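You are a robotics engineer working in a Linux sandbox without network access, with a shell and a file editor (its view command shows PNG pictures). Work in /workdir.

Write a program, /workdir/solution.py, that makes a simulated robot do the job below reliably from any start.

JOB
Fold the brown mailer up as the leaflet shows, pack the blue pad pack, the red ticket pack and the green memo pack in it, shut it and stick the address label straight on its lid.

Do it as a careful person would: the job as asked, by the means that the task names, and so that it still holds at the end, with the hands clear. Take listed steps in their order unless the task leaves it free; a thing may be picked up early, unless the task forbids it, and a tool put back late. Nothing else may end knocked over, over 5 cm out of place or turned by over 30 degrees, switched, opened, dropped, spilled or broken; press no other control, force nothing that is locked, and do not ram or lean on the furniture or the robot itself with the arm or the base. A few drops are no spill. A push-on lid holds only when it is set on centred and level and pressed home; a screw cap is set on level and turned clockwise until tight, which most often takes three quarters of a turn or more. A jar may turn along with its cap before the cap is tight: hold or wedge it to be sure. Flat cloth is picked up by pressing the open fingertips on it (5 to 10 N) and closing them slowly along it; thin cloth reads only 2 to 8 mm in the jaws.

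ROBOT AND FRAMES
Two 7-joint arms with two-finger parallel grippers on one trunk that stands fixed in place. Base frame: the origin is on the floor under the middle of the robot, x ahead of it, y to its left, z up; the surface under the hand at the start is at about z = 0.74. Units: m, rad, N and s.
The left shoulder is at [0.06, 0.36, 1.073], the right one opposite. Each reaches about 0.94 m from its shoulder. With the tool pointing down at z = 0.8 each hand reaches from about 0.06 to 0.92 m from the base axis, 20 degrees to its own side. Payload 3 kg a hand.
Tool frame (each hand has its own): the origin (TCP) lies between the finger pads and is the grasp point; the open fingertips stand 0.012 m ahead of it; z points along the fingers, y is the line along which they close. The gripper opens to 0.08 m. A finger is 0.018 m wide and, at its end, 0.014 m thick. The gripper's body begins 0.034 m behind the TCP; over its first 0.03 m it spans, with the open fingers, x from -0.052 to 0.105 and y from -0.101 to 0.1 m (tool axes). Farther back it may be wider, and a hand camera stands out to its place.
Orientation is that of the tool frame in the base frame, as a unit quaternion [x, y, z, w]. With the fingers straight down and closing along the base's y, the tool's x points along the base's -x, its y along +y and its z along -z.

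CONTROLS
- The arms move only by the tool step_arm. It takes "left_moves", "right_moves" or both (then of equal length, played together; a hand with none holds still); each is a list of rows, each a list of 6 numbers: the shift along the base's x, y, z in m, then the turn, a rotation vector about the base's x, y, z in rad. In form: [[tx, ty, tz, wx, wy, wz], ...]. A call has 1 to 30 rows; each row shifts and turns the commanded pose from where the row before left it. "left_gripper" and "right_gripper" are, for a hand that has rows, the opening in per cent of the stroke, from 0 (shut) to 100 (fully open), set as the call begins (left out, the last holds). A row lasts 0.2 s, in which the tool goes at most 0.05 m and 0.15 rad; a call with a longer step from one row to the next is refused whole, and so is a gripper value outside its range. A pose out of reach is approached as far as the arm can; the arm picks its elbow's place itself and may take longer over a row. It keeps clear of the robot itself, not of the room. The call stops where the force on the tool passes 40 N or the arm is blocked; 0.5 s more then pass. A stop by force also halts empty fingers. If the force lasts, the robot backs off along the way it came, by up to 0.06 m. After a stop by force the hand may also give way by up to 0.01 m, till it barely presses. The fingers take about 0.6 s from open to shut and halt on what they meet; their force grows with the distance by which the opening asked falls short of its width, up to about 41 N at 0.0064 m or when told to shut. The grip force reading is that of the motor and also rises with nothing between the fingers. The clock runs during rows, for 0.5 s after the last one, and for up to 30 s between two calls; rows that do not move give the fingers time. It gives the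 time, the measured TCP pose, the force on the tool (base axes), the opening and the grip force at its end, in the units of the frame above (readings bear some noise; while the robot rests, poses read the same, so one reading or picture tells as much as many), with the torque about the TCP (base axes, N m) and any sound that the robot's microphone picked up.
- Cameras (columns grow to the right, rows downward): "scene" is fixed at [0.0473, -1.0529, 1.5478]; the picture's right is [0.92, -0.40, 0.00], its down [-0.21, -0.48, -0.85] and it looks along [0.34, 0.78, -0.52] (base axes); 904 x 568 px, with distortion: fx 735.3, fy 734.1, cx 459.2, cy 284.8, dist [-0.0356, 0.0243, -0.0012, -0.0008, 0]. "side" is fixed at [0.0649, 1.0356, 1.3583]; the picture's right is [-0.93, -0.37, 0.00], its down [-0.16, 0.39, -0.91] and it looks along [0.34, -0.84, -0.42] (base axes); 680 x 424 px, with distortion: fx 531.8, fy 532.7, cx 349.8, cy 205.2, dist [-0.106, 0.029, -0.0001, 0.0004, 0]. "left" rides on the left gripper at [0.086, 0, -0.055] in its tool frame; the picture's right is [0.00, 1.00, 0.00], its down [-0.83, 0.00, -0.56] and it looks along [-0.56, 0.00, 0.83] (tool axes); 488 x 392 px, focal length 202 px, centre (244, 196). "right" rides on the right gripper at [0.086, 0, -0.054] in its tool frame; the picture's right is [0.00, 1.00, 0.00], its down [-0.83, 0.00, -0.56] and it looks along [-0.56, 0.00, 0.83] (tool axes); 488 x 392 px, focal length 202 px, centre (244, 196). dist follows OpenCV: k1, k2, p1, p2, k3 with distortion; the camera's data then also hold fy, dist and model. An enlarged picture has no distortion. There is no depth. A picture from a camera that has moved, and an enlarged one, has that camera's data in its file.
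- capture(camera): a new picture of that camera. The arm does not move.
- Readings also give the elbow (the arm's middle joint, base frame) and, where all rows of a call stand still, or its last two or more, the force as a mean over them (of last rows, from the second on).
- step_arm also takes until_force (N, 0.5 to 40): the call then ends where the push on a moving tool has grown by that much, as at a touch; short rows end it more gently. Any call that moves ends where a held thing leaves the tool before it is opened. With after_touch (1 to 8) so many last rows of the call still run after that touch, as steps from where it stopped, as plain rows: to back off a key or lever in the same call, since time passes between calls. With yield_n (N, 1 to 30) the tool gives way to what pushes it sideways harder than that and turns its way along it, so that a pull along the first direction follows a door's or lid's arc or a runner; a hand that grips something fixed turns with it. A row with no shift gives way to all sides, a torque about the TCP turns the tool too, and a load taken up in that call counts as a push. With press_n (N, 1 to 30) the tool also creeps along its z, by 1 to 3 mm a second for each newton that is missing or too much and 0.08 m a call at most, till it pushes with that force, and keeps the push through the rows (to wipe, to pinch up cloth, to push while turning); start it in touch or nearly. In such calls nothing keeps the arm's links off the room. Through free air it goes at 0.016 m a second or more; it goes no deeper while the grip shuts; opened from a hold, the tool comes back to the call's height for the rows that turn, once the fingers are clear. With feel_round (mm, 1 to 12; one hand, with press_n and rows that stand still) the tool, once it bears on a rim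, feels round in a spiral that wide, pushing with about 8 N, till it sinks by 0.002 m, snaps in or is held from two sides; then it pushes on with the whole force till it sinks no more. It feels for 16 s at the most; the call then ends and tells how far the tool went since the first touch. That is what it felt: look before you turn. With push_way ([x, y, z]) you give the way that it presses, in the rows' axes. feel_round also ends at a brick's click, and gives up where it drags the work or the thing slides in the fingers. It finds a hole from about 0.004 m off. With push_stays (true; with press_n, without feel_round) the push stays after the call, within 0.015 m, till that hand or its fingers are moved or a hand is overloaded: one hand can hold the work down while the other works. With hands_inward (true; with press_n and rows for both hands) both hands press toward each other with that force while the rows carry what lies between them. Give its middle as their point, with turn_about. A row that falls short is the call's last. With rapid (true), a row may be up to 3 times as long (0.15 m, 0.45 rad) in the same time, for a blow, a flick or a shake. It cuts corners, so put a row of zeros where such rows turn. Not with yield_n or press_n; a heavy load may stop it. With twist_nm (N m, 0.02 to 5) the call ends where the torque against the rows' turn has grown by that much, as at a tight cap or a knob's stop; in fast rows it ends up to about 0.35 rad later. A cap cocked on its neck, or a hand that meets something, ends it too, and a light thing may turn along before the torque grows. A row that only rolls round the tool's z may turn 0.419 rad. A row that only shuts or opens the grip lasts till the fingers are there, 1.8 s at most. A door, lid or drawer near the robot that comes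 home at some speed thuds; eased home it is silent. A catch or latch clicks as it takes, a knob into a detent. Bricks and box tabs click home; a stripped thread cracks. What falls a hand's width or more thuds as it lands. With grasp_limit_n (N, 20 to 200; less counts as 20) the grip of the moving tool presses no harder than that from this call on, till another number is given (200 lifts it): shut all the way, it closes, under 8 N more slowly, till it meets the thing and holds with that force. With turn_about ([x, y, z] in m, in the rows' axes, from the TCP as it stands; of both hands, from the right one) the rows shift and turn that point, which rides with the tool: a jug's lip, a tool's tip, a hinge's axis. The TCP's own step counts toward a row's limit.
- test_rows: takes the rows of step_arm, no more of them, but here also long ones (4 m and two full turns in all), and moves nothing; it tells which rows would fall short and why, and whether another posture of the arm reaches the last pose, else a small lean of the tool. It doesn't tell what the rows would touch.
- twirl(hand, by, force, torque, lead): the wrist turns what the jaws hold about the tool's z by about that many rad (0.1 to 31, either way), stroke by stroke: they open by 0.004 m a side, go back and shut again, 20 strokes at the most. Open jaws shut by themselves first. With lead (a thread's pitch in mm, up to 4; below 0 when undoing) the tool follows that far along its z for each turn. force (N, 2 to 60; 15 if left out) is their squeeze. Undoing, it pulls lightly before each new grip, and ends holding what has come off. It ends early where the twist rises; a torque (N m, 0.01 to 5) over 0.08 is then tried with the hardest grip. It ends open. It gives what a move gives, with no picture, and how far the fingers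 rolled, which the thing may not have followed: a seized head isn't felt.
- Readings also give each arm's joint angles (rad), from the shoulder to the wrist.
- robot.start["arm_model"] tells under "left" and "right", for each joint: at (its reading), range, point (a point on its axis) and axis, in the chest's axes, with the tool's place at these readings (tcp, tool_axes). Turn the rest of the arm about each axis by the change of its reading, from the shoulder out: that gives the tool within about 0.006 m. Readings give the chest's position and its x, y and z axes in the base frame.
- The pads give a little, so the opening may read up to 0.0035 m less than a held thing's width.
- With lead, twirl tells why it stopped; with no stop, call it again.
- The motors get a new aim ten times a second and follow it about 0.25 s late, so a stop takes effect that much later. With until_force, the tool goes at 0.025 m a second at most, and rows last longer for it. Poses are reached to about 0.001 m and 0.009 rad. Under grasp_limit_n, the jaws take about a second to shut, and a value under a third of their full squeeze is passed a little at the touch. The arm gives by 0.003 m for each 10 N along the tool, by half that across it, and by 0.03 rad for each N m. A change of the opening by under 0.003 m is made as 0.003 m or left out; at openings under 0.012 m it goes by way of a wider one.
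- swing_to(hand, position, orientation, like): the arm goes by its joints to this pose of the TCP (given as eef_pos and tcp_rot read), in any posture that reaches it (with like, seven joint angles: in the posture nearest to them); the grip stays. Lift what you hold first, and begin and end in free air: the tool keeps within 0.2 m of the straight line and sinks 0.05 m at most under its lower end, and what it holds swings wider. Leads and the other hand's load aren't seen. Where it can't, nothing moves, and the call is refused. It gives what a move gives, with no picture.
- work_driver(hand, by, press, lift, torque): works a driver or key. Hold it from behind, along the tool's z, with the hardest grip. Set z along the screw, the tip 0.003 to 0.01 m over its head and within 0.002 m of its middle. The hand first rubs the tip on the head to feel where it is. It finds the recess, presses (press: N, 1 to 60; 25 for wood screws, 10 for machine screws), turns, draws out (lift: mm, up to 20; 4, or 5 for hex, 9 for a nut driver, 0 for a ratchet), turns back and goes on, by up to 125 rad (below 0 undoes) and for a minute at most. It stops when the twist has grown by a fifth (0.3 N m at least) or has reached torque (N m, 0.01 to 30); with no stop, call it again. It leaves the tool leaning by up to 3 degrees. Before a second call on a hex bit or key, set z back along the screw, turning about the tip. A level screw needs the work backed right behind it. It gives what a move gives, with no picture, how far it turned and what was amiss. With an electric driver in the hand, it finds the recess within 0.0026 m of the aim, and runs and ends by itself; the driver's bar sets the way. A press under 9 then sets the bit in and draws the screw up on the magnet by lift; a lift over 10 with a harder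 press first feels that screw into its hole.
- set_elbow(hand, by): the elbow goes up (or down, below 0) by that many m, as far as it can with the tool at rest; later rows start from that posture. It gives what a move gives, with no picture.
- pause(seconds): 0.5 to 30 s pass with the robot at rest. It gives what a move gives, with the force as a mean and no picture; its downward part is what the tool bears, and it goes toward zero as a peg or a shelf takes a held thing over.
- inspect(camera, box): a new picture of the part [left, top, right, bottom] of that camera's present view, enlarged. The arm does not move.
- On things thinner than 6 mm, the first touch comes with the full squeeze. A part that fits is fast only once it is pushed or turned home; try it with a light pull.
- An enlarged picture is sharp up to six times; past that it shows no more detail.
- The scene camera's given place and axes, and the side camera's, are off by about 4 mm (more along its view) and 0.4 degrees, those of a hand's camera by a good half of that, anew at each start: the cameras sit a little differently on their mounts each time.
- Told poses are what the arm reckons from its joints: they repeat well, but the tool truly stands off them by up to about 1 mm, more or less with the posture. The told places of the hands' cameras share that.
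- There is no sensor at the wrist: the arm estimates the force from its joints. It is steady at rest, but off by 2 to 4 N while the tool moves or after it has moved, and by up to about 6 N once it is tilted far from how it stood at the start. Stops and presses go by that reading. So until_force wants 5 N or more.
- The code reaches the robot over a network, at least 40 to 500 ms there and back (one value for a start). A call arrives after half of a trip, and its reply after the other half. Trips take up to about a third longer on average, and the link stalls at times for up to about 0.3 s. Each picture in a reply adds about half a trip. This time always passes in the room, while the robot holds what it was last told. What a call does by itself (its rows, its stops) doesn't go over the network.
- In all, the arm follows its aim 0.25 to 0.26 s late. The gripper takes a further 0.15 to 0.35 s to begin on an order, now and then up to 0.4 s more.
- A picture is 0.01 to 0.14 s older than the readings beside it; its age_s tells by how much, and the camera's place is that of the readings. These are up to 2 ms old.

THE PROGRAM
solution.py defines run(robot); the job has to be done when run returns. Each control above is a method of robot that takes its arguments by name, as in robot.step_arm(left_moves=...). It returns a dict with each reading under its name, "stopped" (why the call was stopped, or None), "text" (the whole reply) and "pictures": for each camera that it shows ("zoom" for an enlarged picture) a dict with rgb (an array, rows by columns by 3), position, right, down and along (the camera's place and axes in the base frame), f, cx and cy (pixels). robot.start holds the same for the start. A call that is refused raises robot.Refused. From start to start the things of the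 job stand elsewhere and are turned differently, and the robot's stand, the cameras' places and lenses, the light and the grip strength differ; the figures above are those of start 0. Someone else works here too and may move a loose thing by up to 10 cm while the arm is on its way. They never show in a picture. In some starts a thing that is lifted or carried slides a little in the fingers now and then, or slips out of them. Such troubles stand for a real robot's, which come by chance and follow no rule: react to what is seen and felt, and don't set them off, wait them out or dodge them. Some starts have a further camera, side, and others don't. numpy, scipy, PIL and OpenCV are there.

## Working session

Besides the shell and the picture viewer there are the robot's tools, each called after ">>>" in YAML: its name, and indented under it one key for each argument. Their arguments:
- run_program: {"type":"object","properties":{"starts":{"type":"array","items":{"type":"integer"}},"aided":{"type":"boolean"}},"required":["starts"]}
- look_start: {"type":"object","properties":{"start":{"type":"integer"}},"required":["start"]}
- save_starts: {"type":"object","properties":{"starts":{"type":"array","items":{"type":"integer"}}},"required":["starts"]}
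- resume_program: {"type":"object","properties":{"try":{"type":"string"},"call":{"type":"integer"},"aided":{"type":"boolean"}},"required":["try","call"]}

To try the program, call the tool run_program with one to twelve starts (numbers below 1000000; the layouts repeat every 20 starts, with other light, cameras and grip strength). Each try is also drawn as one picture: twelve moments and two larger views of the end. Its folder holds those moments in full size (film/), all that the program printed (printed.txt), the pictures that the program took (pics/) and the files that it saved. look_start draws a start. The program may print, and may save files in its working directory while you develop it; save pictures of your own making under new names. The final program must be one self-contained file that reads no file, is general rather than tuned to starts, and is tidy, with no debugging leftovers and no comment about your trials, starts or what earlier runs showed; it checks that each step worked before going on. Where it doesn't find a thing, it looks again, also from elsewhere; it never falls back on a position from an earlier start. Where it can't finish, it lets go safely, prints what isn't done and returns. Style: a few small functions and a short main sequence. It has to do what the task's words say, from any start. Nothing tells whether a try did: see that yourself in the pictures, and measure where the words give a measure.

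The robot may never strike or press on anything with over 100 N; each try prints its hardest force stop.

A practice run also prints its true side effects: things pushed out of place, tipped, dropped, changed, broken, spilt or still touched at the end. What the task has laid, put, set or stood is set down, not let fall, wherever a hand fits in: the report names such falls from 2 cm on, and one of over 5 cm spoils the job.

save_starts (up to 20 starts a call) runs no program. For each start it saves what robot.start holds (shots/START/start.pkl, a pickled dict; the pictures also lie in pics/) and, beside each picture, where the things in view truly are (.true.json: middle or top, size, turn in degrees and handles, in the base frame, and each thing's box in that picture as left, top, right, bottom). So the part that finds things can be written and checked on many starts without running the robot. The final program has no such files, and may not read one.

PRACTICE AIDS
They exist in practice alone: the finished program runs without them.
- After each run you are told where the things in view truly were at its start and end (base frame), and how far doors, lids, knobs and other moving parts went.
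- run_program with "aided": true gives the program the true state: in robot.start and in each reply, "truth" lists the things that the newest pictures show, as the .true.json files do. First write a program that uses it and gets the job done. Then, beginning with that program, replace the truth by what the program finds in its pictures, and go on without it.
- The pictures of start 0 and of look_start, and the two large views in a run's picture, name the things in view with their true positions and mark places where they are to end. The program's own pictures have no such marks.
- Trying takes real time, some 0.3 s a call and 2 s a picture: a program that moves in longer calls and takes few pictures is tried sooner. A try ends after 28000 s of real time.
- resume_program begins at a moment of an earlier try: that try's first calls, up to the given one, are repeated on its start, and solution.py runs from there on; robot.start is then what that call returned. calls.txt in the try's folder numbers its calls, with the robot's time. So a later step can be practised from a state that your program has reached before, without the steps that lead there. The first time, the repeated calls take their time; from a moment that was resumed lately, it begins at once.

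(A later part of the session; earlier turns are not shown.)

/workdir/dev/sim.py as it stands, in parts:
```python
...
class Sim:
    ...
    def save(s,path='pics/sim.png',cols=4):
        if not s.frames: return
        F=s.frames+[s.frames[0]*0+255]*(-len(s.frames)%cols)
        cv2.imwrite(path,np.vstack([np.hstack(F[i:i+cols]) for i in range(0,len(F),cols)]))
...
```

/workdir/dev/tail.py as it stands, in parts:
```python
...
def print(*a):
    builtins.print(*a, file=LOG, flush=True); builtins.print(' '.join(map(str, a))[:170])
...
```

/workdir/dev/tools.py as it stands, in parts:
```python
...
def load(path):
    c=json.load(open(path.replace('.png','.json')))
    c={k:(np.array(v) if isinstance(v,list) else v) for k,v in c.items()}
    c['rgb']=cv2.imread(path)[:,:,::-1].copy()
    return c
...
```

```bash
cd /workdir; ls runs/121_start202 runs/121_start202/film; ls runs/121_start202/pics | tail -5; python - <<'E'
from PIL import Image
im=Image.open('runs/121_start202/film.png'); print(im.size)
E
```

```text
runs/121_start202:
calls.txt
film
film.png
pics
printed.txt
solution.py

runs/121_start202/film:
00_0s.png
01_59s.png
02_97s.png
03_141s.png
04_206s.png
05_300s.png
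06_387s.png
07_536s.png
08_739s.png
09_911s.png
10_1068s.png
11_1221s.png
589_left.png
623_right.json
623_right.png
624_left.json
624_left.png
(1280, 1000)
```

View /workdir/runs/121_start220/film.png

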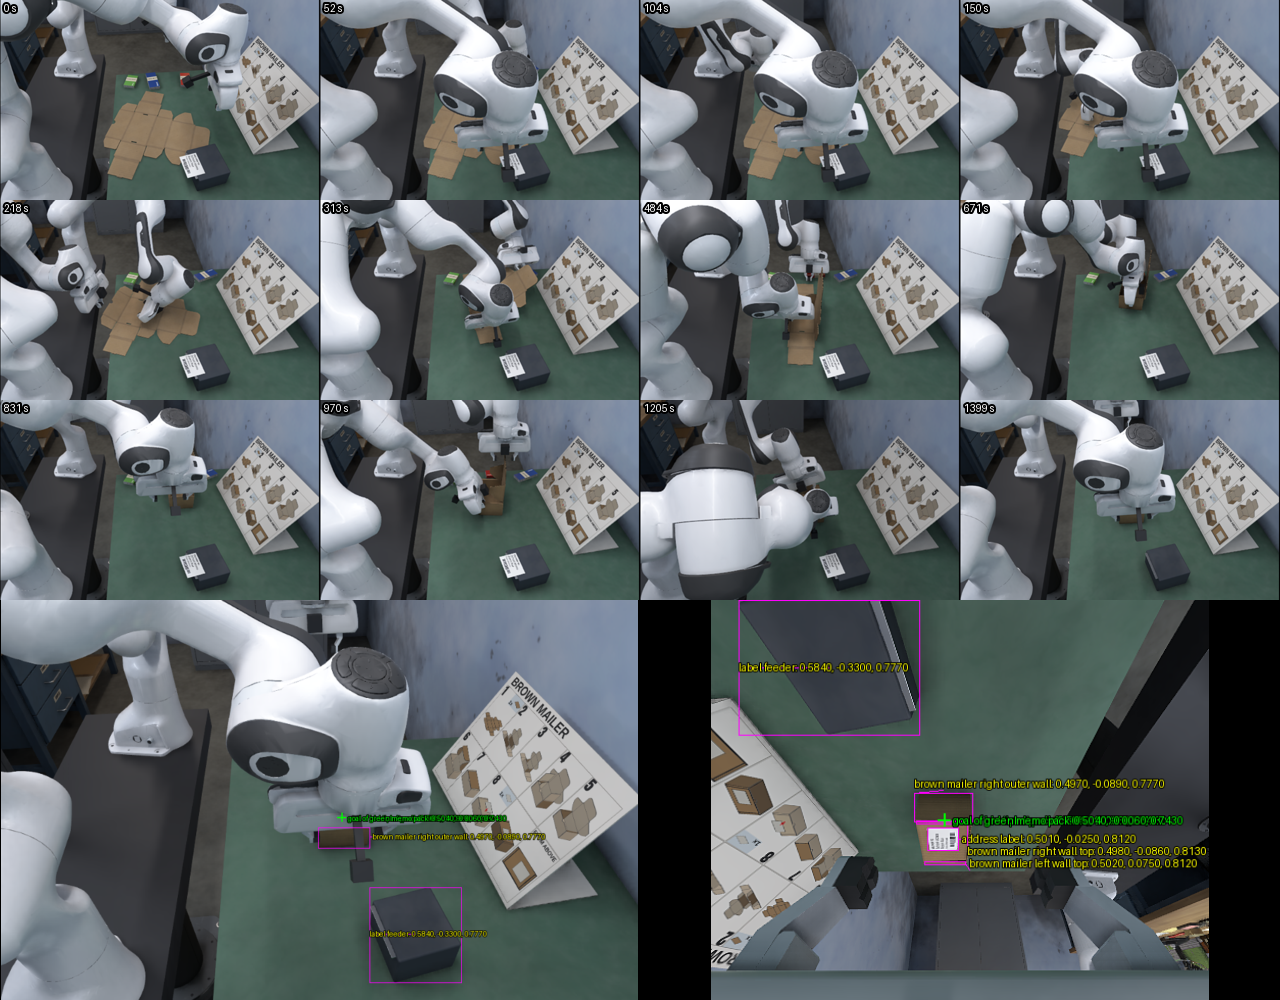

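```bash
cd /workdir; cat runs/121_start202/pics/624_left.json | head -c 700; echo; python - <<'E'
import glob,json,numpy as np
from PIL import Image, ImageDraw
ends={202:(.502,.004),207:(.503,.002),209:(.5,-.027),211:(.502,0),212:(.499,.006),213:(.504,.005),215:(.502,.004),217:(.504,.002),218:(.502,-.017),220:(.5,-.006),225:(.502,.02),234:(.505,.023)}
W=Image.new('RGB',(6*250,4*250))
for k,(s,(x,y)) in enumerate(ends.items()):
    for j,side in enumerate(('right','left')):
        fs=sorted(glob.glob(f'runs/121_start{s}/pics/*_{side}.png'),key=lambda f:int(f.split('/')[-1].split('_')[0]))
        f=fs[-1]; c=json.load(open(f[:-4]+'.json'))
        p=np.array([x,y,.79])-np.array(c['position']); z=p@c['along']
        u=c['cx']+c['f']*(p@c['right'])/z; v=c['cy']+c['f']*(p@c['down'])/z
        im=Image.open(f).convert('RGB').crop((int(u-50),int(v-50),int(u+50),int(v+50))).resize((250,250),Image.LANCZOS)
        ImageDraw.Draw(im).text((3,3),f'{s} {side}',fill='yellow')
        n=2*k+j; W.paste(im,(n%6*250,n//6*250))
W.save('/tmp/ends121.png')
E
```

```text
{"position": [0.4709, 0.3912, 1.0472], "right": [1.0, 0.0005, 0.0026], "down": [-0.0015, -0.6883, 0.7255], "along": [0.0022, -0.7255, -0.6883], "f": 202.4, "cx": 244.0, "cy": 196.0, "age_s": 0.052}
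```

View /tmp/ends121.png

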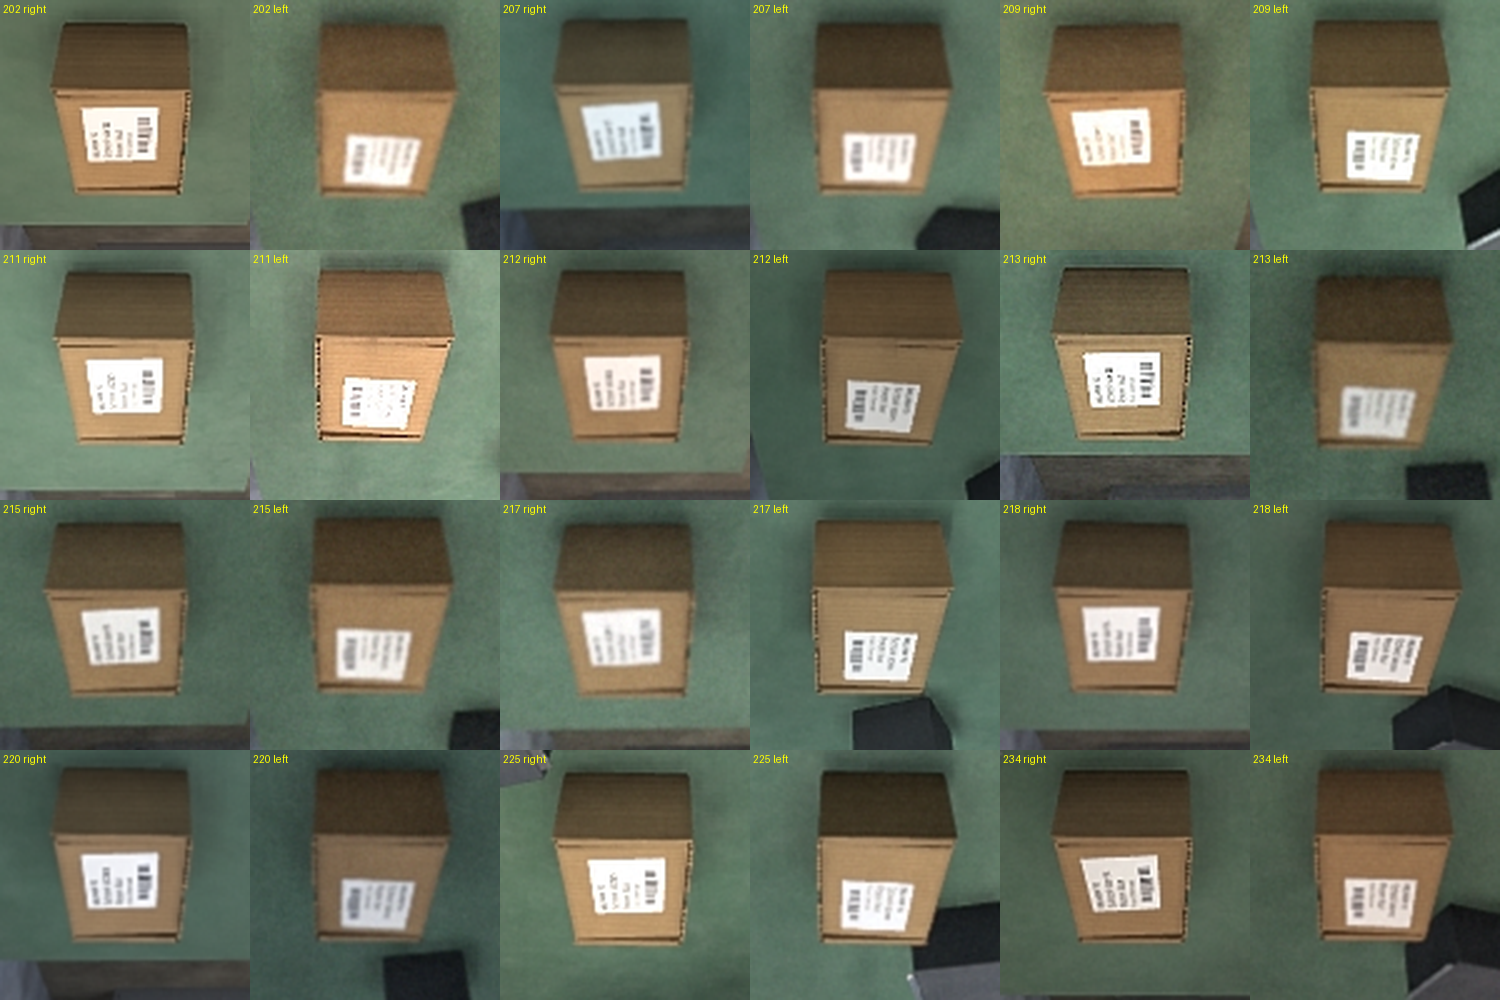

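```bash
cd /workdir; cmp solution.py runs/121_start234/solution.py && cmp solution.py job.py && echo same; grep -n "open(\|pickle\|truth\|import \|print(\|imwrite\|\.save" solution.py; grep -n "#" solution.py | head -40; python - <<'E'
import glob,json,numpy as np,cv2
from PIL import Image, ImageDraw
W=Image.new('RGB',(4*400,2*400))
for r,(s,(x,y)) in enumerate({234:(.505,.005),209:(.5,-.046)}.items()):
    n=0
    for side in ('right','left'):
        fs=sorted(glob.glob(f'runs/121_start{s}/pics/*_{side}.png'),key=lambda f:int(f.split('/')[-1].split('_')[0]))
        for f in fs[-2:]:
            c=json.load(open(f[:-4]+'.json'))
            g=np.stack(np.meshgrid(np.linspace(y+.07,y-.07,400),np.linspace(x+.07,x-.07,400)),-1)
            p=np.dstack([g[...,1],g[...,0],np.full((400,400),.812)])-np.array(c['position']); z=p@c['along']
            u=c['cx']+c['f']*(p@c['right'])/z; v=c['cy']+c['f']*(p@c['down'])/z
            im=Image.fromarray(cv2.remap(np.array(Image.open(f).convert('RGB')),u.astype('f4'),v.astype('f4'),cv2.INTER_CUBIC))
            ImageDraw.Draw(im).text((3,3),f"{s} {f.split('/')[-1]}",fill='yellow'); W.paste(im,(n*400,r*400)); n+=1
W.save('/tmp/l234.png')
E
grep -n "def label_spot" -A8 src/c.py; grep -n "def smooth_label" -A22 src/c.py
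```

```text
same
7:from copy import copy
8:from functools import partial
10:import cv2
11:import numpy as np
12:from scipy.spatial.distance import cdist
13:from scipy.spatial.transform import Rotation
420:def footprint(solids):
883:        self.table = footprint([GRID[bare_table(views)]])
894:        self.table, bare = footprint([GRID[bare_table(views)]]), bare_table(views, 'table')
898:        known = footprint([solid for thing in (self.mailer, *self.packs) for solid in thing.solids(thing.frame)])
903:        return footprint([pack.solids(pack.frame)[0] for pack in self.loose_packs if pack is not but])
906:        return footprint([placed(self.label.frame, FEEDER)])
940:            cost += 0.05 * lack(footprint(keep_off), own, np.inf, places, 0) ** 2
950:        return (footprint([placed(pack.frame, prism(oblong(-u, u, -v, v), 0, 0))]) & self.under_packs(but=pack)).any()
957:        others, mailer = self.under_packs(but=pack), footprint(self.mailer.solids(self.mailer.frame))
978:                print(trouble)
1648:    bench.claimed = footprint([])
1651:        if (grown(bench.claimed, 5) & footprint(pack.solids(pack.frame))).any():
1655:    bench.claimed = footprint([])
1929:            print(f'{name}: {trouble}')
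1940:            print('not done:', '; '.join(name for name, _ in STAGES[index:]))
1942:    print('done')
23:# ---------------------------------------------------------------- geometry
100:# ------------------------------------------------------------------ things
206:# ------------------------------------------------------------------ vision
408:# ------------------------------------------------------- room on the table
479:# -------------------------------------------------------------------- arms
1010:# ------------------------------------------------ holding and moving the mailer
1103:# -------------------------------------------------------------------- folding
1407:# ------------------------------------------------------------- packs and label
1557:# --------------------------------------------------------------------- stages
705:def label_spot(box):
706-    return box.frame @ rigid(RIM * H - 20 * V)
707-
708-
709-def hanging_label(viewer, label, expected):
710-    """The frame of the label in the other hand, judged by its free half."""
711-    hanging = Thing(label.name, label.colour, label.panels)
712-    hanging.put(expected)
713-    hanging.state['slope'] = LABEL_SAG
766:def smooth_label(hand, spot):
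767-    hand.travel(spot @ tool(45 * H, -H, -U))
768-    for opening in (50, 19, 0):
769-        hand.grip(opening)
770-        for u in (20, 0, -20):
771-            hand.touch(spot @ tool(u * U, -H, -U), above=10, force=7)
772-            hand.rise(14)
```

View /tmp/l234.png

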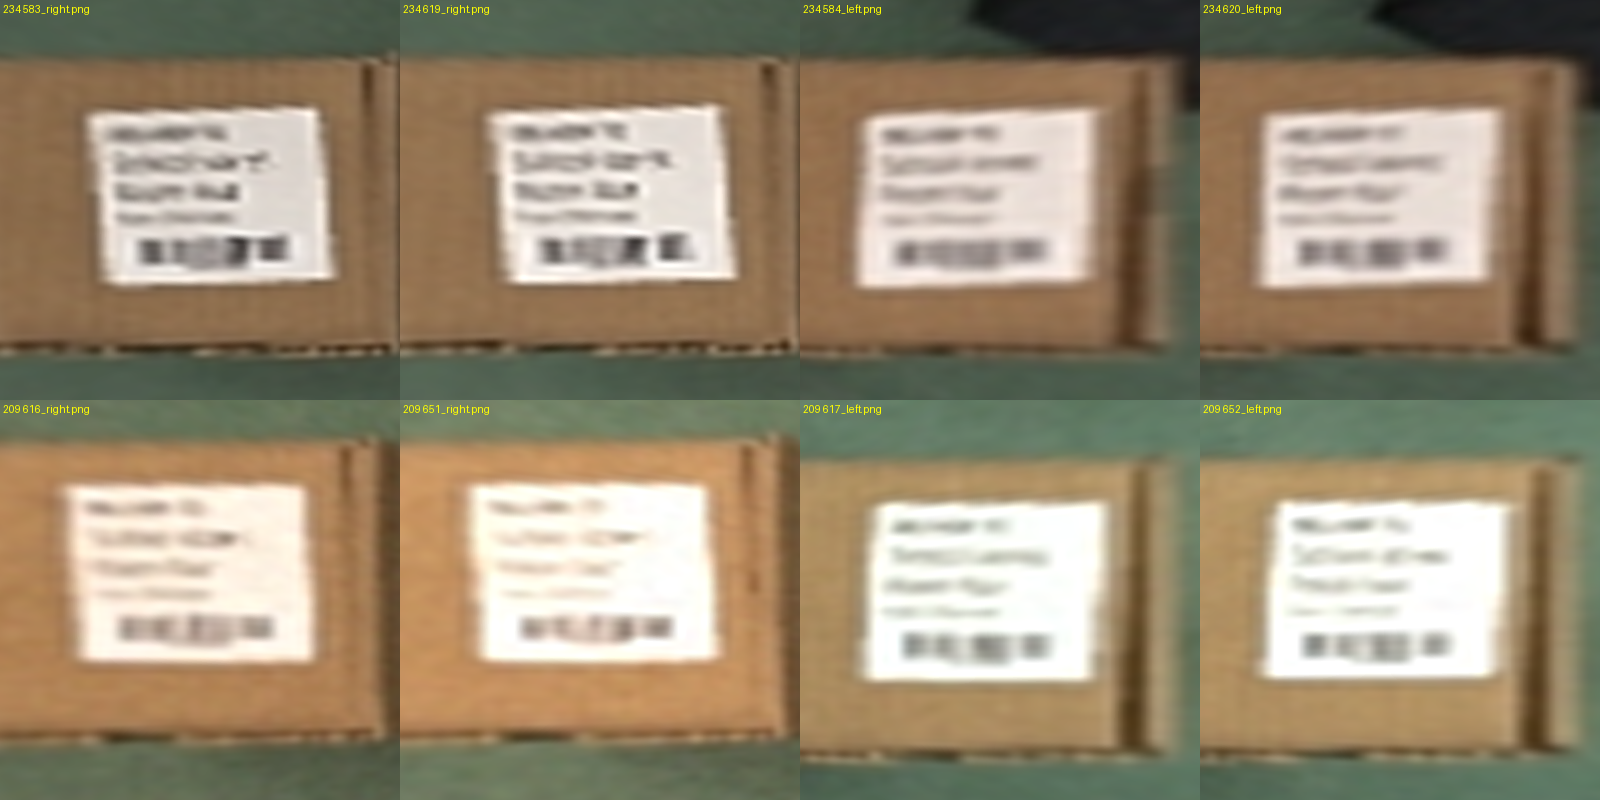

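```bash
cd /workdir; sed -n 1,22p solution.py; grep -n "not in the fingers" -B14 -A3 solution.py | sed -n 1,70p; head -3 runs/121_start209/calls.txt | cut -c1-250; for s in 215 217 220 234; do echo == $s; grep -n -i "limit\|stopped" runs/121_start$s/calls.txt | cut -c1-220 | head -5; done; awk '{print}' runs/121_start209/calls.txt | sed -n '325,385p' | cut -c1-130
```

```text
"""Fold a mailer up, pack it, shut it and label it.

Lengths are in mm and angles in degrees, and heights count from the table top.
Poses are 4x4 matrices. Each thing has its own axes U, V and H (up); the
mailer's U points from its front wall to its lid, and its V to the left.
"""
from copy import copy
from functools import partial

import cv2
import numpy as np
from scipy.spatial.distance import cdist
from scipy.spatial.transform import Rotation

U, V, H = np.eye(3)
TABLE = 740 * H


class Trouble(Exception):
    """A step did not go as it should."""


1405-
1406-
1407-# ------------------------------------------------------------- packs and label
1408-
1409-def pack_grip(frame, pack, up, along, tilt):
1410-    """Fingers across the pack toward its end `along`, with the hand leaning that way by `tilt`."""
1411-    return frame @ tool(pack.off_middle * along + (PACK_GRIP + up) * H, lean(along, tilt), along)
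1412-
1413-
1414-def is_held(hand, pack):
1415-    return hand.holds(pack.width - 6, pack.width + 3)
1416-
1417-
1418-def check_held(hand, pack):
1419:    hand.bench.check(is_held(hand, pack), f'the {pack.name} is not in the fingers')
1420-
1421-
1422-def drag_pack(hand, pack, place, across):
--
1488-    return box.frame @ rigid(RIM * H - 20 * V)
1489-
1490-
1491-def hanging_label(viewer, label, expected):
1492-    """The frame of the label in the other hand, judged by its free half."""
1493-    hanging = Thing(label.name, label.colour, label.panels)
1494-    hanging.put(expected)
1495-    hanging.state['slope'] = LABEL_SAG
1496-    hanging.slack.update(z=1, slope=2)
1497-    held_half = placed(expected @ about(LABEL_CORNER, -LABEL_SAG * U), prism(oblong(-70, 70, -110, -8), 0, 1))
1498-    for _ in range(3):
1499-        if viewer.bench.recognise(hanging, [viewer.view([held_half])]):
1500-            return rigid((*hanging.place[:2], expected[2, 3]), hanging.state['yaw'] * H)
1501-        viewer.rise(20)
1502:    raise Trouble('the label is not in the fingers')
1503-
1504-
1505-def straighten_label(hand, label, box):
1 2.0 s step_arm
2 2.0 s capture
3 4.6 s step_arm
== 215
== 217
== 220
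== 234
325 755.8 s step_arm
326 758.2 s step_arm
327 759.7 s step_arm
328 759.8 s capture
329 760.0 s capture
330 765.0 s step_arm
331 766.6 s step_arm
332 773.1 s step_arm
333 774.7 s step_arm
334 777.2 s step_arm
335 781.7 s step_arm
336 781.8 s capture
337 781.9 s capture
338 785.7 s step_arm
339 787.1 s step_arm
340 790.5 s step_arm
341 796.2 s step_arm
342 798.6 s step_arm
343 800.9 s step_arm
344 802.5 s step_arm
345 805.3 s step_arm
346 805.4 s capture
347 805.5 s capture
348 808.5 s step_arm
349 810.1 s step_arm
350 814.5 s step_arm
351 814.5 s capture
352 814.7 s capture
353 818.3 s swing_to
354 821.9 s step_arm
355 821.9 s capture
356 822.1 s capture
357 824.2 s step_arm
358 827.6 s step_arm
359 829.3 s step_arm
360 831.7 s step_arm
361 833.2 s step_arm
362 833.3 s capture
363 833.5 s capture
364 836.2 s step_arm
365 837.8 s step_arm
366 840.9 s step_arm
367 845.7 s swing_to
368 850.6 s step_arm
369 850.7 s capture
370 850.9 s capture
371 852.9 s step_arm
372 854.5 s step_arm
373 856.8 s step_arm
374 856.9 s capture
375 857.0 s capture
376 862.5 s swing_to
377 867.9 s step_arm
378 868.0 s capture
379 868.2 s capture
380 870.9 s step_arm
381 870.9 s capture
382 871.1 s capture
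383 873.1 s step_arm
384 876.0 s step_arm
385 877.6 s step_arm
```

```bash
cd /workdir; sed -n '/^def fetch/,/^def peel/p' solution.py; sed -n '385,470p' runs/121_start209/calls.txt | awk '{printf "%s:%s:%s  ", $1,$2,substr($4,1,4)}'; echo; python - <<'E'
import glob,json,numpy as np
fs=sorted(glob.glob('runs/121_start209/pics/*_left.png'),key=lambda f:int(f.split('/')[-1].split('_')[0]))
for f in fs:
    n=int(f.split('/')[-1].split('_')[0])
    if 385<n<520: print(n,json.load(open(f[:-4]+'.json'))['position'],end='; ')
E
```

```text
def fetch(hand, pack, along, tilt):
    def at(up):
        return pack_grip(pack.frame, pack, up, along, tilt)

    approach(hand, pack, lambda: at(37), pack.width + 14, height=230, leash=25)
    hand.go(at(0), step=8)
    hand.go(grip=0, wait=7, grasp_limit_n=20)
    hand.go(at(30), step=10)
    check_held(hand, pack)


def set_down(hand, pack, along, tilt, place):
    pack.state.update(place)
    hand.travel(pack_grip(pack.frame, pack, 30, along, tilt), height=0)
    check_held(hand, pack)
    hand.go(pack_grip(pack.frame, pack, 1, along, tilt), step=5, until_force=12)
    hand.grip(pack.width + 14)
    hand.rise(50)


def stow(hand, box, pack, floor, tilt):
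    """Lower the held pack to `floor`; where the fingers don't fit so far down, slant it to let its far end rest."""
    rise = (LOWEST_TIP - PACK_GRIP - floor) / (pack.length / 2 + pack.off_middle)
    slant = about(-pack.length / 2 * hand.out, np.clip(np.degrees(np.arcsin(rise)), 0, tilt + 16) * hand.sign * U)

    def at(height, aside=3.5):
        return pack_grip(box.frame @ rigid(aside * hand.out + height * H) @ slant, pack, 0, hand.out, tilt)

    too_near_to_turn = max(235 - placed(np.linalg.inv(box.frame), hand.aim[:3, 3]) @ hand.out, 0)
    hand.go(moved(hand.aim, box.frame[:3, :3] @ (too_near_to_turn * hand.out)), step=20, wait=0)
    hand.travel(at(30, 215), height=0)
    hand.go(at(90 + floor / 1.5, 175), at(90 + floor / 1.5), step=20)
    check_held(hand, pack)
    hand.go(at(floor + 1), step=5, until_force=18)
    hand.bench.check(hand.aim[2, 3] < at(floor + 25)[2, 3], f'the {pack.name} does not go in')
    pack.put(box.frame @ rigid(floor * H, 90 * H))
    hand.grip(pack.width + 8)
    hand.go(at(110), step=12)


def corner_grip(frame, shift, pitch=28, roll=0):
    """The label's front right corner between the fingers, which come from the right."""
    fingers = turned(lean(-V, 90 - pitch), roll * V)
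    return frame @ tool(LABEL_CORNER + shift - 9 * fingers, fingers, turned(-U, roll * V))


def peel(hand, label):
385:877.6:step  386:878.3:step  387:881.3:step  388:884.2:step  389:887.6:step  390:890.0:step  391:892.1:step  392:894.7:step  393:896.8:step  394:899.0:step  395:901.8:step  396:901.8:capt  397:902.0:capt  398:907.7:swin  399:911.7:step  400:911.8:capt  401:912.0:capt  402:913.9:step  403:917.3:step  404:918.9:step  405:921.2:step  406:922.6:step  407:922.6:capt  408:922.8:capt  409:925.8:step  410:927.4:step  411:930.4:step  412:937.0:step  413:937.1:capt  414:937.3:capt  415:939.3:step  416:940.8:step  417:943.1:step  418:943.2:capt  419:943.4:capt  420:947.0:swin  421:951.0:step  422:951.0:capt  423:951.2:capt  424:953.9:step  425:954.0:capt  426:954.2:capt  427:956.1:step  428:958.9:step  429:960.4:step  430:961.2:step  431:964.3:step  432:967.7:step  433:972.0:step  434:974.2:step  435:976.8:step  436:976.8:capt  437:979.7:step  438:979.8:capt  439:980.0:capt  440:982.6:swin  441:989.7:step  442:989.8:capt  443:990.0:capt  444:991.9:step  445:994.9:step  446:996.4:step  447:997.2:step  448:1003.1:step  449:1006.7:step  450:1010.8:step  451:1012.8:step  452:1015.3:step  453:1015.4:capt  454:1018.5:step  455:1018.5:capt  456:1018.7:capt  457:1025.4:step  458:1025.5:capt  459:1025.7:capt  460:1027.6:step  461:1030.4:step  462:1031.9:step  463:1032.7:step  464:1036.2:step  465:1039.8:step  466:1043.8:step  467:1045.9:step  468:1048.1:step  469:1048.1:capt  470:1051.4:step  
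394 [0.4695, 0.4299, 1.0477]; 399 [0.4695, 0.4299, 1.0477]; 403 [0.4763, 0.2094, 0.8758]; 411 [0.4451, 0.1303, 0.8273]; 418 [0.4694, 0.3594, 1.0483]; 423 [0.4691, 0.3598, 1.0484]; 428 [0.7914, 0.2826, 0.8276]; 431 [0.796, 0.282, 0.8276]; 446 [0.4698, 0.3616, 1.047]; 450 [0.4435, 0.1388, 0.8762]; 458 [0.4459, 0.1314, 0.8262]; 464 [0.4706, 0.3613, 1.0479]; 469 [0.4701, 0.3614, 1.048]; 473 [0.6975, 0.3256, 0.8268]; 476 [0.7019, 0.3254, 0.8272]; 487 [0.4973, 0.0891, 0.9531]; 490 [0.4695, 0.3609, 1.0467]; 494 [0.7307, 0.1121, 0.8275]; 505 [0.4975, 0.081, 0.9266]; 508 [0.4686, 0.3607, 1.0461]; 511 [0.6414, 0.3948, 0.8272]; 
```

```bash
cd /workdir; python - <<'E'
from PIL import Image, ImageDraw
import glob
fs=[f for f in sorted(glob.glob('runs/121_start209/pics/*.png'),key=lambda f:int(f.split('/')[-1].split('_')[0])) if 422<=int(f.split('/')[-1].split('_')[0])<=490 and 'left' in f]
W=Image.new('RGB',(4*366,3*294))
for n,f in enumerate(fs[:12]):
    im=Image.open(f).convert('RGB').resize((366,294)); ImageDraw.Draw(im).text((3,3),f.split('/')[-1],fill='yellow'); W.paste(im,(n%4*366,n//4*294))
W.save('/tmp/s209.png')
E
```

```text
(no output)
```

View /tmp/s209.png

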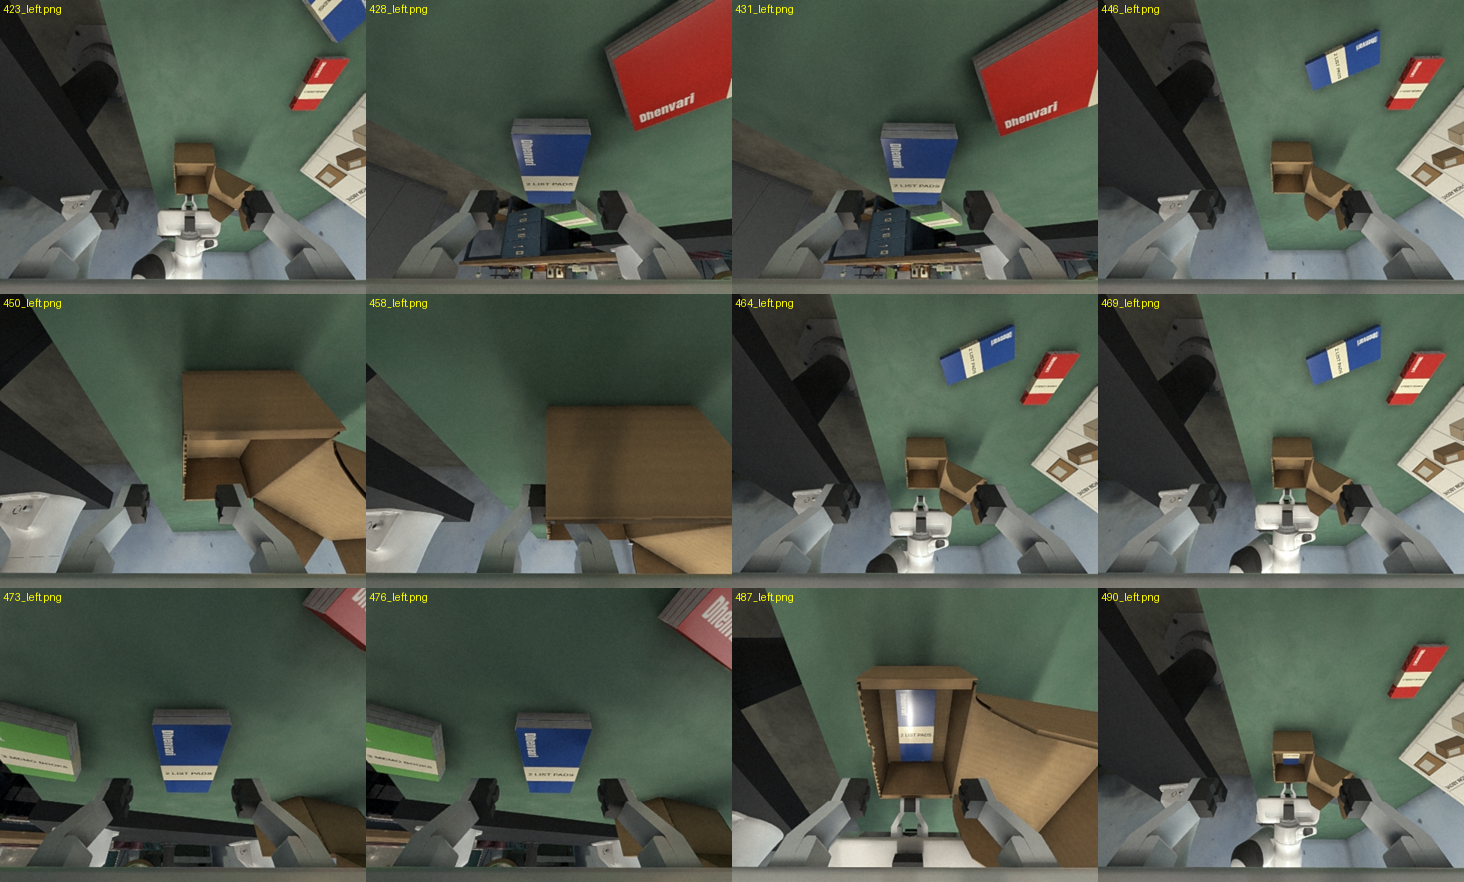

